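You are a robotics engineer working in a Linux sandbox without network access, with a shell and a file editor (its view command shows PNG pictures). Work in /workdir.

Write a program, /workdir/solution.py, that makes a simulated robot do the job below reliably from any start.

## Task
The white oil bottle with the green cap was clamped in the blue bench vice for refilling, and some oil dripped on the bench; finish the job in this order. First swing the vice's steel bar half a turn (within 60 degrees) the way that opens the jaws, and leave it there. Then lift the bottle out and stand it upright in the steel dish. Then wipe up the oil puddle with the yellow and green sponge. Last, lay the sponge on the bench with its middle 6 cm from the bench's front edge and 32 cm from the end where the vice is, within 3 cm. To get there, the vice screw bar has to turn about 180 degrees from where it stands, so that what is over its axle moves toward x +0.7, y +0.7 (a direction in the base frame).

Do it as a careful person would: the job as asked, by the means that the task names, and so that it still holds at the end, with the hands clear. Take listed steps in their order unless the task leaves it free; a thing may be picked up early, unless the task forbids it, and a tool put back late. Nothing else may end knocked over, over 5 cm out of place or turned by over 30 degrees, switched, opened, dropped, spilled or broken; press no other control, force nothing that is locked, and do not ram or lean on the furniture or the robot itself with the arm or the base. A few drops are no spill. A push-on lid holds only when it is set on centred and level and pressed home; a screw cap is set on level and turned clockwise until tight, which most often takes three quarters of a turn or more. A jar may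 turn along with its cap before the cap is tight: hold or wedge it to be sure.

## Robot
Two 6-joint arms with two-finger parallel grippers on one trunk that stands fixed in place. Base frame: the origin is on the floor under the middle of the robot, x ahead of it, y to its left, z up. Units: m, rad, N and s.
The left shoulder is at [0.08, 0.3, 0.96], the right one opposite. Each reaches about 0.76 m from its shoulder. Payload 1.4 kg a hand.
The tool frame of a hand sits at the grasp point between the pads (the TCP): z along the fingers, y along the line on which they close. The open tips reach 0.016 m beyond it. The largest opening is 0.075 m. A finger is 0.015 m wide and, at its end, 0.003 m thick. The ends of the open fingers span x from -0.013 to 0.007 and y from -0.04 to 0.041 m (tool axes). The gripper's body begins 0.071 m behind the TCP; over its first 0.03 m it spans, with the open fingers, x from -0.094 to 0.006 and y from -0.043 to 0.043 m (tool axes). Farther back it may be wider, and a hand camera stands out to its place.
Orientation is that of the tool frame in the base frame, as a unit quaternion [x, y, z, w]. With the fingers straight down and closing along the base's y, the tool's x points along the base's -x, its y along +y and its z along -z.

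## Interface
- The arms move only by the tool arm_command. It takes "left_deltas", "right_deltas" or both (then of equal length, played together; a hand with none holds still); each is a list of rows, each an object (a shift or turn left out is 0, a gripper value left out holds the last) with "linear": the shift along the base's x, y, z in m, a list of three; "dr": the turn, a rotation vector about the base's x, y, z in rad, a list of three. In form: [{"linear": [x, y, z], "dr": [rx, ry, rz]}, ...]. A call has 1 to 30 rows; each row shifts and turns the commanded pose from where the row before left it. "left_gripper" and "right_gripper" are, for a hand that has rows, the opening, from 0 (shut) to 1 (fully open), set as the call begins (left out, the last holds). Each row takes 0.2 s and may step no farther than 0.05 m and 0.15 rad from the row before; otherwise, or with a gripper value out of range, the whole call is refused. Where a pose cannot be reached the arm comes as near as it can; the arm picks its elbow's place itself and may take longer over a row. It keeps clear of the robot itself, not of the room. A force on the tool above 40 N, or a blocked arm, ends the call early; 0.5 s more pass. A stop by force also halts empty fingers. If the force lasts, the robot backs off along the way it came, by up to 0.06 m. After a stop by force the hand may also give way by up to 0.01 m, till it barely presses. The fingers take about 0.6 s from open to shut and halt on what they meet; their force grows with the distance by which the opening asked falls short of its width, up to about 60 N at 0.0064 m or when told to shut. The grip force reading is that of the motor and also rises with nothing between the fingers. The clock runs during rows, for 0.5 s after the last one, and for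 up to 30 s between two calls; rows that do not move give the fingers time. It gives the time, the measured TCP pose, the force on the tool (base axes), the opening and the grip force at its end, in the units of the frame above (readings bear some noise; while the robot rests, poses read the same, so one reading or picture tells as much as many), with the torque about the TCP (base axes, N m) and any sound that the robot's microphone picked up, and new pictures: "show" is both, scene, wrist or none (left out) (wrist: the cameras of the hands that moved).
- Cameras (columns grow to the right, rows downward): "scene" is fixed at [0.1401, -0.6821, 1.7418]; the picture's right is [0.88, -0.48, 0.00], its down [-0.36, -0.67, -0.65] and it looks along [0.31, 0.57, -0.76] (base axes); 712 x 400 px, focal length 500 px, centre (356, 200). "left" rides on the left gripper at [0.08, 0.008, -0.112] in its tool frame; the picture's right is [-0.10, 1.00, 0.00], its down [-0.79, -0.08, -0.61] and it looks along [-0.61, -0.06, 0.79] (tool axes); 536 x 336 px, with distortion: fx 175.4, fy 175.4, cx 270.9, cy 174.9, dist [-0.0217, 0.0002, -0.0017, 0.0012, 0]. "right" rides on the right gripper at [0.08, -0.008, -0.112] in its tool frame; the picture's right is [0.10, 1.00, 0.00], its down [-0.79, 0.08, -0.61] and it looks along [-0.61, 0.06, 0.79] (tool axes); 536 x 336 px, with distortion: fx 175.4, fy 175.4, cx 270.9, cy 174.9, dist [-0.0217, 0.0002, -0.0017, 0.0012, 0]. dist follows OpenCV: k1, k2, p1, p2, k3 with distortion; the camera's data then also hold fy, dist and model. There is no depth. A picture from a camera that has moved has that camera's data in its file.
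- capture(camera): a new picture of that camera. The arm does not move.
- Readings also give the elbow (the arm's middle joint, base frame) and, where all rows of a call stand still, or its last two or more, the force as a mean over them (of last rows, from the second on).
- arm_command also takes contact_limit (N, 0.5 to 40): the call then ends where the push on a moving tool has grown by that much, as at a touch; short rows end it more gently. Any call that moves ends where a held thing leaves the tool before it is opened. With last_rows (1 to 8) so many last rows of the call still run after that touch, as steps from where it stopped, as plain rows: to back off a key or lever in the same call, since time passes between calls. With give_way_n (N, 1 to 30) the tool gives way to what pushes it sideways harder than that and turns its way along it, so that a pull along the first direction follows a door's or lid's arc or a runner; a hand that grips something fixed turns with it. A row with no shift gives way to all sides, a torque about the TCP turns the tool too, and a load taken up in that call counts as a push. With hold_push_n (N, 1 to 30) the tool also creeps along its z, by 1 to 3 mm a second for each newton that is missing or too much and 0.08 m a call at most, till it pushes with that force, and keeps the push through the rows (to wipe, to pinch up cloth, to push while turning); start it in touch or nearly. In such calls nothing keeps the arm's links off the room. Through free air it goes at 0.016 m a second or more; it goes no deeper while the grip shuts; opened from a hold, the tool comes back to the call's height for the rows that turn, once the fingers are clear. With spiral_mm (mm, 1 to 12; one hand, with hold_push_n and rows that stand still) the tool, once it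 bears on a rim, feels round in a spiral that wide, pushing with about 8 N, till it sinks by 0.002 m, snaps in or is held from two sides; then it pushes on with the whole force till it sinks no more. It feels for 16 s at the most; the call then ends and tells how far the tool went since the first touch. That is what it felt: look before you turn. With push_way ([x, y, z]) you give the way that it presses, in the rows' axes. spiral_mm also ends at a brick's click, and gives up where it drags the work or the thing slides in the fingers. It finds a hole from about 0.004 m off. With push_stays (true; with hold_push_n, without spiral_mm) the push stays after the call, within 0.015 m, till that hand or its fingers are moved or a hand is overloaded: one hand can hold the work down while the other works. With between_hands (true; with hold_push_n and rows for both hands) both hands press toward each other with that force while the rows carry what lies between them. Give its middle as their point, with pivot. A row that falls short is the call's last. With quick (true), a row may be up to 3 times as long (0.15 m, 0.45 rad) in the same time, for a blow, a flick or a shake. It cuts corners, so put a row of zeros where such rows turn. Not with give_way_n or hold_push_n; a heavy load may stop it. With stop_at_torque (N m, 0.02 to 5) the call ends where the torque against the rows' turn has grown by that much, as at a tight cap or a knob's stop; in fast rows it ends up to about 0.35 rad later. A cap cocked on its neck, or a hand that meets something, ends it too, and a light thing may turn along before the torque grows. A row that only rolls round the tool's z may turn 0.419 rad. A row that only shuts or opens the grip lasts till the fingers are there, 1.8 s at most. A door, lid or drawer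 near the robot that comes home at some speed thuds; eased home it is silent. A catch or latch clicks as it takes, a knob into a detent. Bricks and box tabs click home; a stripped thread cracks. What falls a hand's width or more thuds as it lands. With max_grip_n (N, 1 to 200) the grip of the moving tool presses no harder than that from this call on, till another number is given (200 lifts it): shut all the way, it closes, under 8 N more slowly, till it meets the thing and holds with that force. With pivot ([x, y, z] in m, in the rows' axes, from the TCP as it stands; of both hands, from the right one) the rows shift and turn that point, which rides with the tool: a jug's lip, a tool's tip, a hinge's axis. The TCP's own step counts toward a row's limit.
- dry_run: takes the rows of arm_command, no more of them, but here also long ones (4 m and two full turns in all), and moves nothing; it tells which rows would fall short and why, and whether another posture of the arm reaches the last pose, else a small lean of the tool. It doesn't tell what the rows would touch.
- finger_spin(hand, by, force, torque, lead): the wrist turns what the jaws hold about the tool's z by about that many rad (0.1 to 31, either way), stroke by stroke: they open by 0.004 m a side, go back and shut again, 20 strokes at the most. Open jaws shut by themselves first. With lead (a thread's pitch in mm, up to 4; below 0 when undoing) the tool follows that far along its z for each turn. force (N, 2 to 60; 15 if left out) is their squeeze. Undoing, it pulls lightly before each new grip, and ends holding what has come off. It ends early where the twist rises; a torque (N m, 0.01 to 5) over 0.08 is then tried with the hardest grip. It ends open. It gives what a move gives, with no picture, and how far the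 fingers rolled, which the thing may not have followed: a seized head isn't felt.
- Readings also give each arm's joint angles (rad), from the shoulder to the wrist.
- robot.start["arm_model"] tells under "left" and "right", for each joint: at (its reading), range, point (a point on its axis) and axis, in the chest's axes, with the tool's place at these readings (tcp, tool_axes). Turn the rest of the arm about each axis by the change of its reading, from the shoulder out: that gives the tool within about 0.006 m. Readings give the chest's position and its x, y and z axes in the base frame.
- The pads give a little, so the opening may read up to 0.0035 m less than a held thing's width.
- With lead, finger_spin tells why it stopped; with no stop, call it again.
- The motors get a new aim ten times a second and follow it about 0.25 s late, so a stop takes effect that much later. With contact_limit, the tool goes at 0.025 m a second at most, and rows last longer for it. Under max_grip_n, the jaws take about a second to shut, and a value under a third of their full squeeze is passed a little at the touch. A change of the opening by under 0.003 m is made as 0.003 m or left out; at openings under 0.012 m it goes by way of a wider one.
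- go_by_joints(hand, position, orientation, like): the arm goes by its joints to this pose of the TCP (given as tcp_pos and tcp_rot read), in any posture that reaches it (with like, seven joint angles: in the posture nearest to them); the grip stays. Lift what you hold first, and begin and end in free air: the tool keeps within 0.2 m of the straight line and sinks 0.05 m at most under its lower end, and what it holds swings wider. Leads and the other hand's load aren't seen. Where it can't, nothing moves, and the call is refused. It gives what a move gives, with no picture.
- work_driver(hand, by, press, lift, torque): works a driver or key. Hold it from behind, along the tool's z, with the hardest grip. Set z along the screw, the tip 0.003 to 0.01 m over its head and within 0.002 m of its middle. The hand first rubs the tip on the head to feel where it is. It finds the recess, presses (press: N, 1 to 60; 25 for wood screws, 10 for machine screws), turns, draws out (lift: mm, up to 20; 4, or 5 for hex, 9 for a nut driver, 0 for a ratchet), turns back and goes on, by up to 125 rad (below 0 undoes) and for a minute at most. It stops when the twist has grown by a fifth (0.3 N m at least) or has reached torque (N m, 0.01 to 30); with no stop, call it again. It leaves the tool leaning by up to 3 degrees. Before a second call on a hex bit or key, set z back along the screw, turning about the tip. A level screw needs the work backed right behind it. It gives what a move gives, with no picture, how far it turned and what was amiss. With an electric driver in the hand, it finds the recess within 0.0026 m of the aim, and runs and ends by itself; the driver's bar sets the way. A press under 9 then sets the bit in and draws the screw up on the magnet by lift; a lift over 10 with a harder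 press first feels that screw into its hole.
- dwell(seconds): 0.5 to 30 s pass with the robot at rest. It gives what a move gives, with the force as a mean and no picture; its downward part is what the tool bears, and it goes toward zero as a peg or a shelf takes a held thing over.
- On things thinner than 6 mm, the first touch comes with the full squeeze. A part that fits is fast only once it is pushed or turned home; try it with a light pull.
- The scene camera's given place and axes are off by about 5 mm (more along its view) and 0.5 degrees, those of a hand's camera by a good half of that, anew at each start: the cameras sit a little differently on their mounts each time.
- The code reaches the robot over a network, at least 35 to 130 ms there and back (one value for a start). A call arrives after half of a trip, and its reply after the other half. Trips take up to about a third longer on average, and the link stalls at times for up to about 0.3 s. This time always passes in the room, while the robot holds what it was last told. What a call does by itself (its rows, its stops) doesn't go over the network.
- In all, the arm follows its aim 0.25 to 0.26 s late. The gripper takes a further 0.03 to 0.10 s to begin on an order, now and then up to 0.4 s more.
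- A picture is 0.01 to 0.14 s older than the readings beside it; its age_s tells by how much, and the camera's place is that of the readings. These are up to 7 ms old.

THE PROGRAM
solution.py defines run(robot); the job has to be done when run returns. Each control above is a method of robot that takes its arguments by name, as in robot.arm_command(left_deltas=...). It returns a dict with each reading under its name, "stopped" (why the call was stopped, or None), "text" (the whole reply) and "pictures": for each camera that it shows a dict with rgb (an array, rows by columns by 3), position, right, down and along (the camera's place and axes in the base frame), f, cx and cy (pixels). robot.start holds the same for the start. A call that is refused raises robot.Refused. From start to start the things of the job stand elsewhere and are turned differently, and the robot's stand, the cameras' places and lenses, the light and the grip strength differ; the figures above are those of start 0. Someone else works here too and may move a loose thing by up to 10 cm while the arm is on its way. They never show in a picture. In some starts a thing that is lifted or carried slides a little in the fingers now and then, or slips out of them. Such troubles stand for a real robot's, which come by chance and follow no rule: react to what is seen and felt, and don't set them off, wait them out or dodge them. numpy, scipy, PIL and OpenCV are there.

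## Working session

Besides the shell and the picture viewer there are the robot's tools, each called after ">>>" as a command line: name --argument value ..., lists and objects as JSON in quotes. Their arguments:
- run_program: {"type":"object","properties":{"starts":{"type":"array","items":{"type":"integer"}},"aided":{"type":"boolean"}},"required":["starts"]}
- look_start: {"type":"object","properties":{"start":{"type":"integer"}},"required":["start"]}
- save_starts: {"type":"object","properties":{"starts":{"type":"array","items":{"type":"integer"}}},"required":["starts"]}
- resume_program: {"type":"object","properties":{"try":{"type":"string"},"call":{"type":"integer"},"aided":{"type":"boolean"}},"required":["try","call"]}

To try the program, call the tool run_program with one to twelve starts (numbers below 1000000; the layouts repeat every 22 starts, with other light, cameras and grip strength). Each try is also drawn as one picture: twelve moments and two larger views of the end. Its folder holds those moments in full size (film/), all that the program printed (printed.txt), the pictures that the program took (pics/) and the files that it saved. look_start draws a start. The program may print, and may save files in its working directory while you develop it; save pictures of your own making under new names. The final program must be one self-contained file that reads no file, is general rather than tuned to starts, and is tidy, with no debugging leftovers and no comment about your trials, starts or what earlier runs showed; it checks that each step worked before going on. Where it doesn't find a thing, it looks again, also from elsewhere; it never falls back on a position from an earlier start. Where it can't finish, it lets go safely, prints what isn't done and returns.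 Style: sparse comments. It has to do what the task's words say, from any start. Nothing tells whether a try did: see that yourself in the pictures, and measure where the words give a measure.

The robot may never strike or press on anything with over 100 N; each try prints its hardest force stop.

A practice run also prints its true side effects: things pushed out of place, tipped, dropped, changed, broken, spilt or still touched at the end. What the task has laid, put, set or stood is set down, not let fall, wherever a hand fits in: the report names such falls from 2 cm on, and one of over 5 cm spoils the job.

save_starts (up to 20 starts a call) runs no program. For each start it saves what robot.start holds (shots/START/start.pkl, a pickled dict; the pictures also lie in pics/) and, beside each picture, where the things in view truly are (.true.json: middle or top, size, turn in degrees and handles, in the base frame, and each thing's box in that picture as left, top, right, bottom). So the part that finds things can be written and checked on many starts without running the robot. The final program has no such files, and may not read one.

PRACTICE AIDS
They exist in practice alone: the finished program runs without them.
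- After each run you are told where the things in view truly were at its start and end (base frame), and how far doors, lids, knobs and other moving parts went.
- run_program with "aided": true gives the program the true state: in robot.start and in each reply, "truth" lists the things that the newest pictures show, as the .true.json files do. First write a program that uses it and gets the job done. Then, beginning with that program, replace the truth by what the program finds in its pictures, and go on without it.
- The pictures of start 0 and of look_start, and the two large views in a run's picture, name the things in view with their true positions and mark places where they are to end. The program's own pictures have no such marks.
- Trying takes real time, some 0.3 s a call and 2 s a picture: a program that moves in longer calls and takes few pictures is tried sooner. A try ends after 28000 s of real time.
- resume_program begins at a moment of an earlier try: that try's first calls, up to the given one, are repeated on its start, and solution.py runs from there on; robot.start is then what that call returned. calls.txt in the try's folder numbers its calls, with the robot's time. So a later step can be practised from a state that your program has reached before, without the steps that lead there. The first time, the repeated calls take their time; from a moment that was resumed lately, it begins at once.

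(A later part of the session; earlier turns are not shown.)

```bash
                note('   peg', round(np.degrees(angle)), round(1000 * np.hypot(x, z)), round(1000 * _), 'lead', (1000 * arm.lead()).round(), truth('vice screw bar', 'now'))  #DEV
            arm.follow([(arm.position, arm.axes), (self.peg_point(angle - ahead), axes),
                        (self.peg_point(angle - ahead, back=0.05), axes)], pace=0.012)
            return max(angle + ahead, start)
        arm.move(self.peg_point(entry, back=0.05), axes)
        return start

    def open_vice(self):
        """Anticlockwise as seen from the front, with pushes over the top and down the far side."""
        arm, axes = self.plan_bar()
        lowest, highest = np.radians([50, 252])
        angle, turned = self.see_bar(arm), 0.0
        for _ in range(6):
            if turned > np.radians(160):
                break
            start = (angle - lowest) % np.pi + lowest
            stop = min(start + np.pi - turned, highest)
            felt = self.push_bar(arm, axes, start, stop)
            angle = self.see_bar(arm)
            turned += felt - start + wrap(angle - felt, np.pi)
            note('turned', np.degrees(turned))  #DEV
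        self.rest(arm, self.work_area())
        if not np.radians(130) < turned < np.radians(230):
            raise Failed("the bar has turned by %.0f degrees" % np.degrees(turned))

    # ------------------------------------------------------------ the bottle

    def locate_dish(self):
        for attempt in range(3):
            dish = find_dish(self.scene(), self.bench)
            if dish is not None:
                self.dish = dish
                return
            for arm in self.arms:
                self.rest(arm, self.work_area())
        raise Failed("the dish was not found")

    def plan_bottle(self, cap, clamped):
        """The arm and tool axes for the grasp, and the way out of the jaws."""
        dish = self.dish + self.offset + (DISH_FLOOR + CAP_HEIGHT) * UP
        slot = self.bench.axes[:, 0]
        options = sorted(itertools.product(range(24, -5, -2), (0, 0.05, 0.1) if clamped else (0,)),
                         key=lambda option: -min(option[0], 12) - 0.1 * option[0] + 60 * option[1])
        for pitch, slide in options:
            for arm in sorted(self.arms, key=lambda arm: np.linalg.norm(arm.base - dish)):
                axes = attitude(arm.heading_to(cap), np.radians(pitch))
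                way = [cap + 0.015 * UP, cap + 0.088 * UP + slide * slot * np.sign(slot @ (arm.base - cap))]
                there = attitude(arm.heading_to(dish), np.radians(pitch))
                if arm.reaches([cap] + way, axes) and arm.reaches([dish, dish + 0.06 * UP], there):
                    note('bottle plan', arm.name, pitch, slide)  #DEV
                    return arm, axes, [point - cap for point in way]
        raise Failed("no arm reaches both the bottle and the dish")

    def see_cap(self, arm, cap):
        view = arm.look()
        expected = view.project(cap)
        blobs = [pixel for pixel in view.blobs(GREEN, 40)
                 if np.linalg.norm(pixel - expected) < 0.08 * view.scale_at(cap)]
        if not blobs:
            return None
        fit = Fit(view, bottle_parts(cap, view.position), arm.position, [0.015] * 3, [0.04] * 3, 0.025)
        note('cap fit', fit.shift * 1000, np.degrees(arm.axes.T @ fit.turn), fit.overlap, fit.seen, 'err', 1000 * (cap + fit.shift - truth('lid', 'centre')))  #DEV
        return cap + fit.shift if fit.overlap > 0.5 else None

    def pick_bottle(self, clamped):
        cap = self.cap + self.offset
        arm, axes, way = self.plan_bottle(cap, clamped)
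        self.travel(arm, cap - 0.08 * axes[:, 2] + 0.005 * UP, axes)
        arm.grip(1)
        for back in (0.035, 0.0):
            cap = self.see_cap(arm, cap)
            if cap is None:
                raise Failed("the bottle's cap was not found")
            arm.settle(cap - back * axes[:, 2], axes, 0.002 if back == 0 else 0.005)
        self.see_cap(arm, cap)  #DEV
        arm.grip(0, force=35)
        note('gripped', arm.gap, arm.reply[arm.name + '_grip_force'])  #DEV
        if not 0.018 < arm.gap < 0.03:
            raise Failed("the bottle's cap was not gripped")
        arm.load = [(arm.axes.T @ (-depth * UP), 0.026) for depth in (0.045, 0.07, 0.097)]
        self.cap = None
        for shift in way:
            arm.settle(cap + shift, axes, 0.006, pace=0.01)
            note('lift', arm.gap, truth('silicone oil bottle', 'centre'), truth('silicone oil bottle', 'tilt'))  #DEV
        return arm, -np.arcsin(axes[2, 2])

    def stand_bottle(self, arm, pitch):
        for _ in range(4):
            dish = self.dish
            cap = dish + self.offset + (DISH_FLOOR + CAP_HEIGHT) * UP
            axes = attitude(arm.heading_to(cap), pitch)
            self.travel(arm, cap + 0.06 * UP, axes, pace=0.025)
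            found = find_dish(self.scene(), self.bench)
            note('over dish', arm.gap, found, truth('steel parts dish', 'centre'), truth('silicone oil bottle', 'centre'), truth('silicone oil bottle', 'tilt'))  #DEV
            if found is None or np.linalg.norm(found - dish) < 0.012:
                break
            self.dish = found
        height = arm.touch_down(cap[2], axes)
        note('touch', height - cap[2], arm.lead())  #DEV
        arm.nudge(UP * (-arm.lead()[2] - 0.005))
        arm.grip(1)
        arm.load = []
        self.cap = arm.position - self.offset
        arm.move(arm.position - 0.06 * axes[:, 2] + 0.02 * UP, axes)
        self.see_cap(arm, self.cap + self.offset)  #DEV

    def move_bottle(self):
        self.locate_dish()
        arm, pitch = self.pick_bottle(True)
        self.stand_bottle(arm, pitch)
        self.rest(arm, self.work_area())

    # ------------------------------------------------------------ the sponge

    def goal(self):
        return self.bench.world((self.end + GOAL_FROM_END, self.front + GOAL_FROM_FRONT, 0))

    def locate_oil(self, view):
        bodies = [points for points, _ in placed(VICE, self.bench)] + [DISH + self.dish]
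        return find_oil(view.without(bodies + [points + self.cap for points, _ in BOTTLE]), self.bench)

    def plan_sponge(self, sponge, oil):
        grasp = sponge.origin + 0.025 * UP
        for pitch in np.radians(np.arange(56, 29, -2)):
            for arm in sorted(self.arms, key=lambda arm: np.linalg.norm(arm.base - grasp)):
                heading = arm.heading_to(grasp)
                axes = attitude(heading + wrap(sponge.yaw - heading, np.pi), pitch)
                far = oil[np.linalg.norm(oil - arm.base, axis=1).argmax()] + self.offset
                there = attitude(arm.heading_to(far), pitch)
                far = far - 0.02 * level(arm.heading_to(far))
                if (arm.reaches([grasp, grasp + 0.06 * UP, grasp - 0.07 * axes[:, 2]], axes)
                        and arm.reaches([far, far + 0.07 * UP], there)):
                    note('sponge plan', arm.name, np.degrees(pitch))  #DEV
                    return arm, axes, pitch
        raise Failed("no arm reaches both the sponge and the oil")

    def see_sponge(self, arm, sponge):
        view = arm.look()
        fit = Fit(view, placed(SPONGE_SHAPE, sponge), arm.position, [0.02, 0.02, 0.008], [0.05, 0.05, 0.1], 0.025)
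        note('sponge fit', fit.shift * 1000, np.degrees(arm.axes.T @ fit.turn), fit.overlap, fit.seen, 'err', 1000 * (sponge.origin + fit.shift - truth('sponge', 'centre') + 0.016 * UP))  #DEV
        return Frame(sponge.origin + fit.shift, sponge.yaw) if fit.overlap > 0.6 else None

    def pick_sponge(self, oil):
        sponge = self.sponge.shifted(self.offset)
        arm, axes, pitch = self.plan_sponge(sponge, oil)
        self.travel(arm, sponge.origin + 0.025 * UP - 0.07 * axes[:, 2], axes)
        arm.grip(1)
        for back in (0.04, 0.0):
            sponge = self.see_sponge(arm, sponge)
            if sponge is None:
                raise Failed("the sponge was not found")
            arm.settle(sponge.origin + 0.025 * UP - back * axes[:, 2], axes, 0.002 if back == 0 else 0.004)
        self.offset = sponge.origin - self.sponge.origin
        arm.grip(0, force=15)
        note('gripped', arm.gap, arm.reply[arm.name + '_grip_force'])  #DEV
        if arm.gap < 0.012:
            raise Failed("the sponge was not gripped")
        along = level(heading_of(axes[:, 2]))
        arm.load = [(arm.axes.T @ (along * x - 0.003 * UP), 0.027) for x in (-0.025, 0.025)]
        self.sponge = None
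        arm.move(arm.position + 0.05 * UP, axes)
        return arm, pitch

    def strokes(self, oil, heading):
        """Places for the sponge's middle that sweep it sideways, to and fro, over the oil."""
        frame = Frame(oil.mean(axis=0), heading)
        (x0, y0, _), (x1, y1, _) = frame.local(oil).min(axis=0), frame.local(oil).max(axis=0)
        first, last = min(x0 + 0.028, (x0 + x1) / 2), max(x1 - 0.028, (x0 + x1) / 2)
        lanes = np.linspace(last, first, max(2, int((last - first) / 0.035) + 2))
        ends = [y1 + 0.01, y0 - 0.01]
        places = []
        for x in lanes:
            places += [self.clear_of_things(frame.world((x, y, 0)), heading) for y in ends]
            ends.reverse()
        return places

    def clear_of_things(self, place, heading):
        """The nearest place at which the sponge stays on the bench and off the dish and the vice."""
        rim = Frame((0, 0, 0), heading).world(
            [(x, y, 0) for x in np.linspace(-0.046, 0.046, 7) for y in (-0.031, 0, 0.031)])
        shifts = np.array([(x, y, 0) for x, y in itertools.product(np.arange(-0.08, 0.081, 0.002), repeat=2)])
        options = place + shifts[np.linalg.norm(shifts, axis=1).argsort()]
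        points = options[:, None] + rim
        local = self.bench.local(points)
        free = ((np.linalg.norm((points - self.dish)[..., :2], axis=2).min(axis=1) > DISH_RADIUS + 0.008)
                & ((np.abs(local[..., 0]) > 0.09) | (local[..., 1] > 0.126)).all(axis=1)
                & (self.bench.local(options)[:, 1] > self.front + 0.025))
        return options[free.argmax()]

    def sweep(self, arm, pitch, oil):
        heading = arm.heading_to(oil.mean(axis=0))
        axes = attitude(heading, pitch)
        places = [place + self.offset + 0.025 * UP for place in self.strokes(oil, heading)]
        self.travel(arm, places[0] + 0.04 * UP, axes)
        arm.settle(places[0] + 0.004 * UP, axes, 0.004)
        for place in places:
            for _ in range(3):
                arm.nudge(np.r_[(place - arm.position)[:2], -0.026 - arm.lead()[2]], axes, pace=0.008)
                note('   wipe', (1000 * (arm.position - place)).round(), arm.gap, truth('sponge', 'centre'))  #DEV
                if np.linalg.norm((place - arm.position)[:2]) < 0.006:
                    break
        arm.follow([(arm.position, arm.axes), (arm.position + 0.05 * UP, axes)], pace=0.015)

    def wipe(self):
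        view = self.scene()
        self.sponge = find_sponge(view, self.bench)
        oil, _ = self.locate_oil(view)
        note('oil', len(oil), self.sponge.origin, truth('sponge', 'centre'))  #DEV
        arm, pitch = self.pick_sponge(oil)
        self.sweep(arm, pitch, oil)
        self.rest(arm, oil)
        left, _ = self.locate_oil(self.scene())
        note('oil left', len(left))  #DEV
        self.holder = arm, pitch

    def lay_sponge(self):
        arm, pitch = self.holder
        place = self.goal() + self.offset + 0.025 * UP
        axes = attitude(arm.heading_to(place), pitch)
        self.travel(arm, place + 0.04 * UP, axes)
        arm.settle(place + 0.02 * UP, axes, 0.004)
        height = arm.touch_down(place[2], axes, depth=0.008)
        note('touch', height - place[2], arm.lead())  #DEV
        arm.nudge(UP * (-arm.lead()[2] - 0.005))
        arm.grip(1)
        arm.load = []
        arm.move(arm.position - 0.06 * axes[:, 2] + 0.02 * UP, axes)
        self.rest(arm, self.work_area())
        sponge = find_sponge(self.scene(), self.bench)
        note('laid', sponge and 1000 * (sponge.origin - self.goal()))  #DEV


def run(robot):
    robot = spy(robot)  #DEV
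    job = Job(robot)
    steps = [("finding the work", job.survey), ("opening the vice", job.open_vice),
             ("standing the bottle in the dish", job.move_bottle),
             ("wiping up the oil", job.wipe), ("laying the sponge down", job.lay_sponge)]
    for index, (_, step) in enumerate(steps):
        try:
            step()
        except Failed as failure:
            print("Stopped: %s. Not done: %s." % (failure, ", ".join(name for name, _ in steps[index:])))
            break
    finish()  #DEV
E
cat > dev/p9_dev.py <<'E'


import pickle, time
np.set_printoptions(precision=4, suppress=True, linewidth=200)
_S = {'truth': {}, 'pics': [], 'log': [], 't': 0, 'n': 0}
def _fmt(a):
    if isinstance(a, (float, np.floating)): return '%.3f' % a
    if isinstance(a, np.ndarray): return str(a.round(1 if np.abs(a).max() > 2 else 3))
    return str(a)
def note(*a):
    _S['log'].append('[%d %.0f] ' % (_S['n'], _S['t']) + ' '.join(_fmt(x) for x in a))
    open('log.txt', 'w').write('\n'.join(_S['log']) + '\n')
def trace(arm):
    r = arm.reply
    note('      .', arm.name, arm.position, 'lead', (1000 * arm.lead()).round(1), 'gap %.4f' % arm.gap, 'gf', r[arm.name + '_grip_force'], 'F', r[arm.name + '_wrist_force'])
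def truth(name, key):
    v = _S['truth'].get(name, {}).get(key)
    return np.array(v) if isinstance(v, list) else (v if v is not None else np.nan)
def keep(cam, pic, who):
    import sys
    tag = sys._getframe(2).f_code.co_name
    job = _S.get('job')
    arms = {a.name: (a.position, a.axes, a.gap, a.load) for a in job.arms} if job else None
    st = {k: (((v.origin, v.yaw) if isinstance(v, Frame) else v)) for k, v in vars(job).items() if k in ('bench', 'offset', 'dish', 'cap', 'sponge', 'front', 'end')} if job else None
    _S['pics'].append((cam, '%s %d' % (tag, _S['n']), pic, {'arms': arms, 'job': st}, copy.deepcopy(_S['truth'])))
class spy:
    def __init__(s, r):
        s.r = r; s.start = r.start; s.Refused = r.Refused; s._see(r.start)
    def _see(s, rep):
        for t in rep.get('truth') or []: _S['truth'][t['name']] = t
        _S['t'] = rep.get('time', _S['t'])
        for k, v in rep.items():
            if 'sound' in k or 'heard' in k or 'micro' in k: note('SOUND', k, v)
    def __getattr__(s, k):
        f = getattr(s.r, k)
        def g(**kw):
            rep = f(**kw); _S['n'] += 1; s._see(rep)
            extra = set(rep) - _S.setdefault('keys', set()); _S['keys'] |= extra
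            if extra and _S['n'] > 12: note('NEWKEYS', {e: str(rep[e])[:150] for e in extra})
            return rep
        return g
_init = Job.__init__
def _init2(self, robot):
    _init(self, robot); _S['job'] = self
Job.__init__ = _init2
def finish():
    pickle.dump(_S['pics'], open('pics.pkl', 'wb'))
_run = run
def run(robot):
    try: _run(robot)
    except Exception:
        import traceback; note('CRASH', traceback.format_exc()); finish(); raise
E
cat > dev/build.sh <<'E'
cd /workdir
if [ "$1" = final ]; then cat dev/p1_head.py dev/p2_vision.py dev/p3_arm.py dev/p4_job.py | grep -v '#DEV' > solution.py
else cat dev/p1_head.py dev/p2_vision.py dev/p3_arm.py dev/p4_job.py dev/p9_dev.py > solution.py; fi
python3 -c "import ast;ast.parse(open('solution.py').read())"
E
sh dev/build.sh; python3 - <<'E'
import sys; sys.path.insert(0,'/workdir'); sys.path.insert(0,'/workdir/tmp')
import os; os.chdir('/workdir/tmp')
from solution import *
from common import load
class R: pass
for s in (0,2,19,11):
    r=R(); r.start,T=load(s); j=Job(r)
    a=j.arms[0]; q,f=a.joints(a.position,a.axes); print(q,f,a.chain(q)[1]-a.position,np.abs(a.chain(q)[2]-a.axes).max())
    v=j.unmask(View(r.start['pictures']['scene'])); j.bench=find_vice(v); print(j.bench and (j.bench.origin,np.degrees(j.bench.yaw)))
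    if j.bench:
        e=find_front_edge(v,j.bench); print(e and (np.degrees(e[0].yaw),e[1]))
        arm,ax=j.plan_bar(); print(len(list(j.bar_lookouts(arm))))
        j.dish=find_dish(v,j.bench); j.plan_bottle(j.bench.world(CLAMPED_CAP),True)
print(open('log.txt').read())
E
```

```text
[ 0.0046  0.4643  1.3889  1.0465 -0.008   0.0066] True [0. 0. 0.] 1.1102230246251565e-16
(array([ 0.6713, -0.0092,  0.88  ]), np.float64(-135.17410748334393))
(np.float64(-134.92410748334393), np.float64(-0.001999999999999974))
5
[ 0.0038  0.4644  1.3769  1.0423 -0.0081  0.0057] True [-0.  0. -0.] 4.0592529337857286e-16
(array([0.481 , 0.1708, 0.88  ]), np.float64(-89.97682441042532))
(np.float64(-90.22682441042532), np.float64(-0.0009999999999999731))
5
[ 1.0826  0.402   1.4505  1.0292 -0.0075  1.0806] True [0. 0. 0.] 5.551115123125783e-16
None
[ 0.0003  0.4693  1.3724  1.0799 -0.0059  0.0064] True [-0.  0.  0.] 1.1102230246251565e-16
(array([ 0.7429, -0.0125,  0.88  ]), np.float64(-134.97358733095678))
(np.float64(-135.47358733095678), np.float64(-0.0009999999999999731))
4
[0 0] bar plan left 0 30
[0 0] bottle plan right 12 0
[0 0] bar plan left 0 30
[0 0] bottle plan right 22 0
[0 0] bar plan left 0 25
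[0 0] bottle plan right 4 0.050
```

```bash
cd /workdir && ls && ls runs && wc -l dev/*.py solution.py && cat dev/build.sh && cat dev/p1_head.py
```

```text
dev
pics
runs
shots
solution.py
start0
tmp
002_start1
004_start0
005_start0
006_start0
    50 dev/base0.py
    21 dev/e1.py
    36 dev/e2.py
    29 dev/e3.py
    77 dev/p1_head.py
   377 dev/p2_vision.py
   223 dev/p3_arm.py
   403 dev/p4_job.py
    52 dev/p9_dev.py
    40 dev/v_core.py
  1132 solution.py
  2440 total
cd /workdir
if [ "$1" = final ]; then cat dev/p1_head.py dev/p2_vision.py dev/p3_arm.py dev/p4_job.py | grep -v '#DEV' > solution.py
else cat dev/p1_head.py dev/p2_vision.py dev/p3_arm.py dev/p4_job.py dev/p9_dev.py > solution.py; fi
python3 -c "import ast;ast.parse(open('solution.py').read())"
"""Open the vice, stand the oil bottle in the dish, wipe up the oil and lay the sponge down."""

import copy
import itertools

import cv2
import numpy as np
from scipy.spatial.transform import Rotation

UP = np.array([0.0, 0.0, 1.0])
BENCH_Z = 0.88

# The bench frame starts on the bench top under the middle of the vice's fixed jaw.
# Its x runs along the front edge away from the vice's end, its y into the bench.
HUB = np.array([0.0, -0.121, 0.046])
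BAR_REACH = 0.075
JAW_TOP = 0.125
CLAMPED_CAP = np.array([0.0, -0.024, 0.181])
CAP_HEIGHT = 0.119
BOTTLE_RADIUS = 0.023
DISH_RADIUS, DISH_RIM, DISH_FLOOR = 0.074, 0.042, 0.014
SPONGE = np.array([0.09, 0.06, 0.032])
GOAL_FROM_END, GOAL_FROM_FRONT = 0.32, 0.06
OPEN = 0.075


class Failed(Exception):
    """A step could not be done."""


def turn(vector):
    return Rotation.from_rotvec(vector).as_matrix()


def turn_between(start, end):
    return Rotation.from_matrix(end @ start.T).as_rotvec()


def level(heading):
    return np.array([np.cos(heading), np.sin(heading), 0.0])


def heading_of(vector):
    return np.arctan2(vector[1], vector[0])


def wrap(angle, period=2 * np.pi):
    return (angle + period / 2) % period - period / 2


def ramp(value, low, high):
    return np.clip((value - low) / (high - low), 0, 1).astype(np.float32)


def attitude(heading, pitch):
    """Tool axes with the fingers pointing `pitch` below `heading` and closing level."""
    z = level(heading) * np.cos(pitch) - UP * np.sin(pitch)
    y = level(heading + np.pi / 2)
    return np.column_stack([np.cross(y, z), y, z])


class Frame:
    """An upright frame: a place and a heading."""

    def __init__(self, origin, yaw=0.0):
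        self.origin, self.yaw = np.array(origin, float), yaw
        self.axes = turn(UP * yaw)

    def world(self, points):
        return self.origin + np.asarray(points) @ self.axes.T

    def local(self, points):
        return (np.asarray(points) - self.origin) @ self.axes

    def shifted(self, shift):
        return Frame(self.origin + shift, self.yaw)
```

```bash
cd /workdir && cat dev/p2_vision.py
```

```text
# ---------------------------------------------------------------- shapes

BLUE, GREEN, YELLOW = "blue", "green", "yellow"


def prism(half_width, profile):
    return np.array([(x, y, z) for x in (-half_width, half_width) for y, z in profile])


def block(half_width, y0, y1, z0, z1):
    return prism(half_width, itertools.product((y0, y1), (z0, z1)))


def slab(half_x, half_y, corner, z0, z1):
    outline = [(half_x - corner, half_y), (half_x, half_y - corner)]
    return np.array([(i * x, j * y, z) for x, y in outline
                     for i in (-1, 1) for j in (-1, 1) for z in (z0, z1)])


def drum(*rings):
    """A round convex body from its (radius, height) rings."""
    around = np.linspace(0, 2 * np.pi, 16, endpoint=False)
    return np.array([(r * np.cos(a), r * np.sin(a), z) for r, z in rings for a in around])


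# A shape is a list of convex parts, each with its colour.
BOTTLE = [
    (drum((BOTTLE_RADIUS, -CAP_HEIGHT), (BOTTLE_RADIUS, -0.055)), None),
    (drum((BOTTLE_RADIUS, -0.055), (BOTTLE_RADIUS, -0.044)), GREEN),
    (drum((BOTTLE_RADIUS, -0.044), (BOTTLE_RADIUS, -0.036), (0.01, -0.012)), None),
    (drum((0.012, -0.009), (0.012, 0.008)), GREEN),
]
VICE = [
    (slab(0.08, 0.06, 0.011, 0, 0.015) + (0, 0.057, 0), BLUE),
    (block(0.036, 0.011, 0.112, 0.015, 0.067), BLUE),
    (prism(0.036, [(0.01, 0.067), (0.053, 0.067), (0.031, JAW_TOP), (0.01, JAW_TOP)]), BLUE),
    (block(0.068, 0.01, 0.022, 0.1, JAW_TOP), BLUE),
    (block(0.068, 0, 0.01, 0.1, JAW_TOP), None),
    (block(0.02, -0.059, 0.011, 0.026, 0.062), None),
    (block(0.068, -0.059, -0.048, 0.1, JAW_TOP), None),
    (block(0.068, -0.072, -0.059, 0.1, JAW_TOP), BLUE),
    (prism(0.034, [(-0.059, 0.031), (-0.102, 0.031), (-0.102, 0.07), (-0.079, JAW_TOP),
                   (-0.059, JAW_TOP)]), BLUE),
    (drum((0.012, -0.011), (0.012, 0.019))[:, [0, 2, 1]] + HUB, None),
]
SPONGE_SHAPE = [
    (slab(SPONGE[0] / 2, SPONGE[1] / 2, 0.003, 0, 0.025), YELLOW),
    (slab(SPONGE[0] / 2, SPONGE[1] / 2, 0.003, 0.025, SPONGE[2]), GREEN),
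]
DISH = drum((0.066, 0), (DISH_RADIUS + 0.003, DISH_RIM))
FINGER = np.array([(0.007, 0, 0.016), (0.007, 0.003, 0.016), (-0.008, 0, 0.016),
                   (-0.008, 0.003, 0.016), (0.006, 0, -0.065), (0.006, 0.02, -0.065),
                   (-0.01, 0.042, -0.06), (-0.05, 0.04, -0.06), (-0.06, 0, -0.06)])
PALM = np.array(list(itertools.product((-0.094, 0.006), (-0.046, 0.046), (-0.064, -0.13))))


def placed(shape, frame):
    return [(frame.world(points), colour) for points, colour in shape]


def bottle_parts(cap, eye):
    """The standing bottle from back to front as seen from `eye`."""
    parts = placed(BOTTLE, Frame(cap))
    return sorted(parts, key=lambda part: -abs(part[0][:, 2].mean() - eye[2]))


def vice_parts(bench, eye):
    """The vice with the bottle in it, from back to front as seen from `eye`."""
    side = bench.local(eye)[1]
    parts = VICE[1:] + [(points + CLAMPED_CAP, None) for points, _ in BOTTLE]
    parts.sort(key=lambda part: -abs(part[0][:, 1].mean() - side))
    return placed(VICE[:1] + parts, bench)


# ---------------------------------------------------------------- seeing

class View:
    """A picture with its camera, its white-balanced colours and what of it is in the clear."""

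    def __init__(self, picture, pivot=None):
        self.position = np.array(picture["position"], float)
        self.axes = np.array([picture[key] for key in ("right", "down", "along")], float)
        self.focal = np.array([picture["f"], picture.get("fy", picture["f"])])
        self.centre = np.array([picture["cx"], picture["cy"]])
        self.dist = np.array(picture.get("dist", np.zeros(5)), float)
        self.pivot = pivot
        log = np.log(cv2.GaussianBlur(picture["rgb"].astype(np.float32), (0, 0), 0.6) + 8)
        red, blue = log[..., 0] - log[..., 1], log[..., 2] - log[..., 1]
        warmth = cv2.blur(red - blue, (5, 5))
        grey = np.abs(warmth - np.percentile(warmth[warmth > -0.35], 22)) < 0.04
        self.red, self.blue = red - np.median(red[grey]), blue - np.median(blue[grey])
        self.light = log.mean(axis=2)
        self.clear = np.ones_like(self.light)
        self.size = np.array(self.light.shape[::-1])
        self.colours = {
            BLUE: ramp(self.blue - self.red, 0.14, 0.42) * ramp(self.blue, 0.02, 0.12),
            GREEN: ramp(-self.red, 0.06, 0.24) * ramp(-self.blue, 0.0, 0.1),
            YELLOW: ramp(-self.red - self.blue, 0.25, 0.5) * ramp(self.red, -0.14, -0.04),
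        }

    def project(self, points):
        local = (np.asarray(points) - self.position) @ self.axes.T
        depth = np.maximum(local[..., 2], 0.01)
        x, y = local[..., 0] / depth, local[..., 1] / depth
        k1, k2, p1, p2, k3 = self.dist
        rr = np.minimum(x * x + y * y, 6.0)
        gain = 1 + rr * (k1 + rr * (k2 + rr * k3))
        bent = np.stack([x * gain + 2 * p1 * x * y + p2 * (rr + 2 * x * x),
                         y * gain + 2 * p2 * x * y + p1 * (rr + 2 * y * y)], axis=-1)
        return np.clip(bent * self.focal + self.centre, -3000, 3000)

    def on_plane(self, pixel, z):
        """Where the pixel's ray meets the height z, or None."""
        flat = np.array([[(np.asarray(pixel) - self.centre) / self.focal]])
        ray = np.append(cv2.undistortPoints(flat, np.eye(3), self.dist)[0, 0], 1) @ self.axes
        length = (z - self.position[2]) / ray[2]
        return self.position + length * ray if length > 0 else None

    def sample(self, image, points):
        pixels = self.project(points).astype(np.float32)
        rows = pixels.reshape(-1, pixels.shape[-2], 2)
        return cv2.remap(image, rows, None, cv2.INTER_LINEAR).reshape(pixels.shape[:-1])

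    def scale_at(self, point):
        """Pixels to a metre."""
        return self.focal[0] / max((point - self.position) @ self.axes[2], 0.05)

    def without(self, bodies, margin=3):
        """This view with the outlines of these convex bodies blanked out."""
        view = copy.copy(self)
        view.clear = self.clear.copy()
        for points in bodies:
            if ((points - self.position) @ self.axes[2]).max() > 0.02:
                hull = cv2.convexHull(np.round(self.project(points)).astype(np.int32))
                cv2.fillConvexPoly(view.clear, hull, 0)
                cv2.polylines(view.clear, [hull], True, 0, 2 * margin)
        return view

    def blobs(self, colour, least_area):
        """The middle pixels of the patches of this colour, largest first."""
        mask = (self.colours[colour] * self.clear > 0.5).astype(np.uint8)
        count, _, stats, middles = cv2.connectedComponentsWithStats(mask)
        order = sorted(range(1, count), key=lambda i: -stats[i, cv2.CC_STAT_AREA])
        return [middles[i] for i in order if stats[i, cv2.CC_STAT_AREA] >= least_area]


class Fit:
    """The small shift, and turn about a pivot, that lay a shape over its colours in a view."""

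    def __init__(self, view, parts, pivot, shift_spread, turn_spread, capture=0.012):
        self.view, self.parts, self.pivot = view, parts, pivot
        self.names = sorted({colour for _, colour in parts if colour})
        self.spread = np.r_[shift_spread, turn_spread].astype(float)
        self.motion, self.overlap, self.seen = np.zeros(6), 0.0, 0.0
        middle = np.vstack([points for points, _ in parts]).mean(axis=0)
        self.scale = view.scale_at(middle)
        blur = max(capture * self.scale / 2, 1.0)
        while self._set_window(3 * blur + 3):
            self._descend(blur)
            if blur <= 1.0:
                self._grade()
                break
            blur = max(blur / 2, 1.0)
        self.shift, self.turn = self.motion[:3], self.motion[3:]

    def apparent(self, points, motion=None):
        motion = self.motion if motion is None else motion
        return self.pivot + (points + motion[:3] - self.pivot) @ turn(motion[3:]).T

    def _set_window(self, margin):
        coloured = np.vstack([points for points, colour in self.parts if colour])
        pixels = self.view.project(self.apparent(coloured))
        self.low = np.maximum(pixels.min(axis=0) - margin, 0).astype(int)
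        self.high = np.minimum(pixels.max(axis=0) + margin, self.view.size).astype(int)
        window = np.s_[self.low[1]:self.high[1], self.low[0]:self.high[0]]
        self.clear = self.view.clear[window]
        self.target = np.array([self.view.colours[name][window] for name in self.names])
        return (self.high - self.low).min() > 4

    def _draw(self, motion, fine=3):
        width, height = self.high - self.low
        canvas = np.zeros((len(self.names), height * fine, width * fine), np.uint8)
        for points, colour in self.parts:
            pixels = (self.view.project(self.apparent(points, motion)) - self.low + 0.5) * fine - 0.5
            hull = cv2.convexHull(np.round(pixels * 16).astype(np.int32))
            for layer, name in zip(canvas, self.names):
                cv2.fillConvexPoly(layer, hull, 255 * (name == colour), shift=4)
        return np.array([cv2.resize(layer, (width, height), interpolation=cv2.INTER_AREA)
                         for layer in canvas]) / np.float32(255)

    def _residual(self, motion, blur):
        stride = int(blur)
        error = (self._draw(motion) - self.target) * self.clear
        return np.concatenate([cv2.GaussianBlur(layer, (0, 0), blur)[::stride, ::stride].ravel()
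                               for layer in error])

    def _descend(self, blur, noise=0.6):
        free = np.flatnonzero(self.spread)
        steps = np.repeat([1.0, 10.0], 3) * max(0.8, blur / 3) / self.scale
        prior = np.diag((noise / self.spread[free]) ** 2)
        for _ in range(6):
            residual = self._residual(self.motion, blur)
            slopes = np.array([(self._residual(self.motion + steps * (np.arange(6) == i), blur)
                                - residual) / steps[i] for i in free])
            weighted = slopes / (1 + (residual / 0.6) ** 2)
            change = -np.linalg.solve(weighted @ slopes.T + prior,
                                      weighted @ residual + prior @ self.motion[free])
            self.motion[free] += change
            if np.abs(change / steps[free]).max() < 0.1:
                break

    def _grade(self):
        drawn = self._draw(self.motion)
        near = cv2.dilate(drawn.max(axis=0), np.ones((7, 7), np.uint8)) * self.clear
        union = (np.maximum(drawn, self.target) * near).sum()
        self.overlap = (np.minimum(drawn, self.target) * near).sum() / max(union, 20)
        self.seen = (drawn * self.clear).sum() / max(drawn.sum(), 1)


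def fit_upright(view, parts, frame):
    """Slide and swivel a standing shape into place; gives its frame and the overlap."""
    fit = Fit(view, parts, frame.origin, (0.03, 0.03, 0), (0, 0, 0.3))
    return Frame(fit.apparent(frame.origin), frame.yaw + fit.turn[2]), fit.overlap


def within_reach(point):
    return point is not None and point[0] > 0 and np.hypot(point[0], abs(point[1]) - 0.3) < 0.95


def find_vice(view):
    """The bench frame, from the blue vice with the bottle in it."""
    blue = np.array([(x, y, z) for x in (-0.025, 0.025) for y, z in
                     ((0.1, 0.067), (0.065, 0.067), (0.025, 0.12), (-0.07, 0.12), (-0.088, 0.085))]
                    + [(x, y, z) for x in (-0.058, 0.058) for y, z in
                       ((0.05, 0.015), (0.016, JAW_TOP), (-0.066, JAW_TOP))])
    probes = np.vstack([blue, CLAMPED_CAP, CLAMPED_CAP - 0.03 * UP])
    blur = {name: cv2.GaussianBlur(view.colours[name], (0, 0), 1.5) for name in (BLUE, GREEN)}
    grid = np.array([(x, y, 0) for x, y in itertools.product(np.arange(-0.13, 0.131, 0.01), repeat=2)])
    best, best_overlap = None, 0.6
    for pixel in view.blobs(BLUE, 60)[:8]:
        spot = view.on_plane(pixel, BENCH_Z + 0.07)
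        if not within_reach(spot):
            continue
        origins, guesses = grid + (spot[0], spot[1], BENCH_Z), []
        for yaw in np.radians(np.arange(-180, 180, 10)):
            points = origins[:, None] + probes @ turn(UP * yaw).T
            hits, green = view.sample(blur[BLUE], points), view.sample(blur[GREEN], points)
            score = hits[:, :-2].mean(axis=1) - 0.3 * hits[:, -2:].mean(axis=1) + 0.3 * green[:, -2]
            guesses.append((score.max(), Frame(origins[score.argmax()], yaw)))
        for score, guess in sorted(guesses, key=lambda item: -item[0])[:3]:
            if score > 0.45:
                frame, overlap = fit_upright(view, vice_parts(guess, view.position), guess)
                cap = frame.world([CLAMPED_CAP])
                capped = view.sample(np.maximum(blur[GREEN], 1 - view.clear), cap)[0] > 0.25
                if overlap > best_overlap and (capped or overlap > 0.8):
                    best, best_overlap = frame, overlap
    return best


def find_front_edge(view, bench):
    """The bench frame set square to the front edge, and that edge's y in it."""
    ys = np.arange(-0.03, 0.0301, 0.001)
    best, best_step = None, 0.015
    for swing in np.radians(np.arange(-3, 3.01, 0.25)):
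        frame = Frame(bench.origin, bench.yaw + swing)
        grid = bench_grid(frame, 0, 0.001, x=(0.1, 0.7), y=(ys[0], ys[-1] + 1e-4))[:, ::5]
        known = view.sample(view.clear, grid).min(axis=0) > 0.9
        if known.sum() < 20:
            continue
        step = sum(np.abs(np.median(np.gradient(view.sample(image, grid)[:, known], axis=0), axis=1))
                   for image in (view.light, view.red - view.blue)) * np.exp(-(ys / 0.014) ** 2)
        if step.max() > best_step:
            best, best_step = (frame, ys[step.argmax()]), step.max()
    return best


def find_bench_end(view, bench, fit):
    """The x at which the wood of the bench's front face ends beside the vice."""
    xs = np.arange(0, -0.5, -0.002)
    points = fit.apparent(bench.world([[(x, 0, z) for x in xs] for z in (-0.012, -0.02, -0.028)]))
    wood = np.median(view.sample(view.red - view.blue, points), axis=0) > 0.17
    known = view.sample(view.clear, points).min(axis=0) > 0.9
    for i in range(12, len(xs) - 8):
        if known[i - 8:i + 8].all() and wood[i - 8:i].all() and not wood[i:i + 8].any():
            return xs[i] + 0.001
    return None


def find_bar(view, bench, fit):
    """The bar's angle from the bench's x towards up, modulo half a turn."""
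    angles = np.radians(np.arange(0, 180, 1.5))
    radii = np.linspace(0.022, BAR_REACH - 0.005, 12)
    along = np.column_stack([np.cos(angles), 0 * angles, np.sin(angles)])[:, None, None]
    across = np.column_stack([-np.sin(angles), 0 * angles, np.cos(angles)])[:, None, None]
    offsets = np.arange(-0.009, 0.0091, 0.001)
    strip = HUB + along * np.r_[radii, -radii][:, None, None] + across * offsets[:, None]

    def read(image, shift=0.0):
        points = bench.world(strip + shift).reshape(-1, 3)
        return view.sample(image, fit.apparent(points).reshape(strip.shape))

    def slope(direction):
        return sum(np.abs(read(image, 0.001 * direction) - read(image, -0.001 * direction))
                   for image in (view.light, view.red - view.blue))

    edge = ramp(slope(across) - slope(along), 0.03, 0.25)
    steel = ramp(read(view.blue - view.red), 0.35, 0.15)
    known = read(view.clear).min(axis=2) > 0.9
    evidence = np.array([np.sqrt(edge[..., k - 5:k - 1].max(axis=2) * edge[..., k + 2:k + 6].max(axis=2))
                         * steel[..., k] for k in range(5, len(offsets) - 5)])
    score = ((evidence * known).sum(axis=2) / np.maximum(known.sum(axis=1), 14)).max(axis=0)
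    score = (score + np.roll(score, 1) + np.roll(score, -1)) / 3
    find_bar.score = score  #DEV
    return angles[score.argmax()] if score.max() > 0.35 else None


def bench_grid(bench, z, step, x=(-0.1, 0.9), y=(-0.06, 0.42)):
    across, deep = np.meshgrid(np.arange(*x, step), np.arange(*y, step))
    return bench.world(np.dstack([across, deep, np.full_like(across, z)]))


def find_dish(view, bench, step=0.003):
    """The place under the dish's middle: a colourless disc with warm wood all round."""
    grid = bench_grid(bench, DISH_RIM, step)
    known = view.sample(view.clear, grid) * ramp(view.sample(view.light, grid), 3.0, 3.5)
    warmth = view.sample(view.red - view.blue, grid)
    steel = (ramp(-warmth, -0.26, -0.16) * ramp(warmth, -0.25, -0.1)
             * ramp(view.sample(view.red + view.blue, grid), -0.25, -0.15))
    wood = ramp(warmth, 0.16, 0.26)
    reach = int(0.095 / step)
    radius = np.hypot(*np.mgrid[-reach:reach + 1, -reach:reach + 1]) * step

    def share(image, inner, outer):
        ring = ((radius >= inner) & (radius < outer)).astype(np.float32)
        total = cv2.filter2D(known, -1, ring, borderType=cv2.BORDER_CONSTANT)
        hits = cv2.filter2D(image * known, -1, ring, borderType=cv2.BORDER_CONSTANT)
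        return hits / np.maximum(total, 0.45 * ring.sum())

    score = (share(steel, 0, DISH_RADIUS) * share(steel, 0.058, DISH_RADIUS)
             * share(wood, DISH_RADIUS + 0.002, 0.092))
    if score.max() < 0.35:
        return None
    return grid[np.unravel_index(score.argmax(), score.shape)] - DISH_RIM * UP


def find_sponge(view, bench):
    """The frame of the sponge's underside, x along its length."""
    best, best_overlap = None, 0.6
    for pixel in view.blobs(GREEN, 60)[:5]:
        spot = view.on_plane(pixel, bench.origin[2] + SPONGE[2])
        if not within_reach(spot) or bench.local(spot)[1] < -0.04:
            continue
        for yaw in np.radians([0, 45, 90, 135]):
            guess = Frame(spot - SPONGE[2] * UP, yaw)
            frame, overlap = fit_upright(view, placed(SPONGE_SHAPE, guess), guess)
            if overlap > best_overlap:
                best, best_overlap = frame, overlap
    return best


def find_oil(view, bench, step=0.003):
    """The bench's points that are yellower than its wood, and those that show it bare."""
    grid = bench_grid(bench, 0, step, x=(-0.1, 0.6), y=(0.006, 0.36))
    strong = sum(view.colours.values())
    clear = view.clear * (cv2.dilate(strong, np.ones((7, 7), np.uint8)) < 0.6)
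    known = view.sample(clear.astype(np.float32), grid) > 0.9
    red, blue, light = (view.sample(image, grid) for image in (view.red, view.blue, view.light))
    warm = known & (red - blue > 0.2)
    if warm.sum() < 200:
        return grid[warm & False], grid[warm & False]
    warm &= light > np.median(light[warm]) - 0.6
    tint = (np.median((red + blue)[warm]) - red - blue) * warm
    oil = (cv2.GaussianBlur(tint, (0, 0), 1.0) > 0.075) & warm
    count, labels, stats, _ = cv2.connectedComponentsWithStats(oil.astype(np.uint8))
    patches = [i for i in range(1, count) if stats[i, cv2.CC_STAT_AREA] * step ** 2 > 8e-5]
    return grid[np.isin(labels, patches)], grid[warm & ~oil]
```

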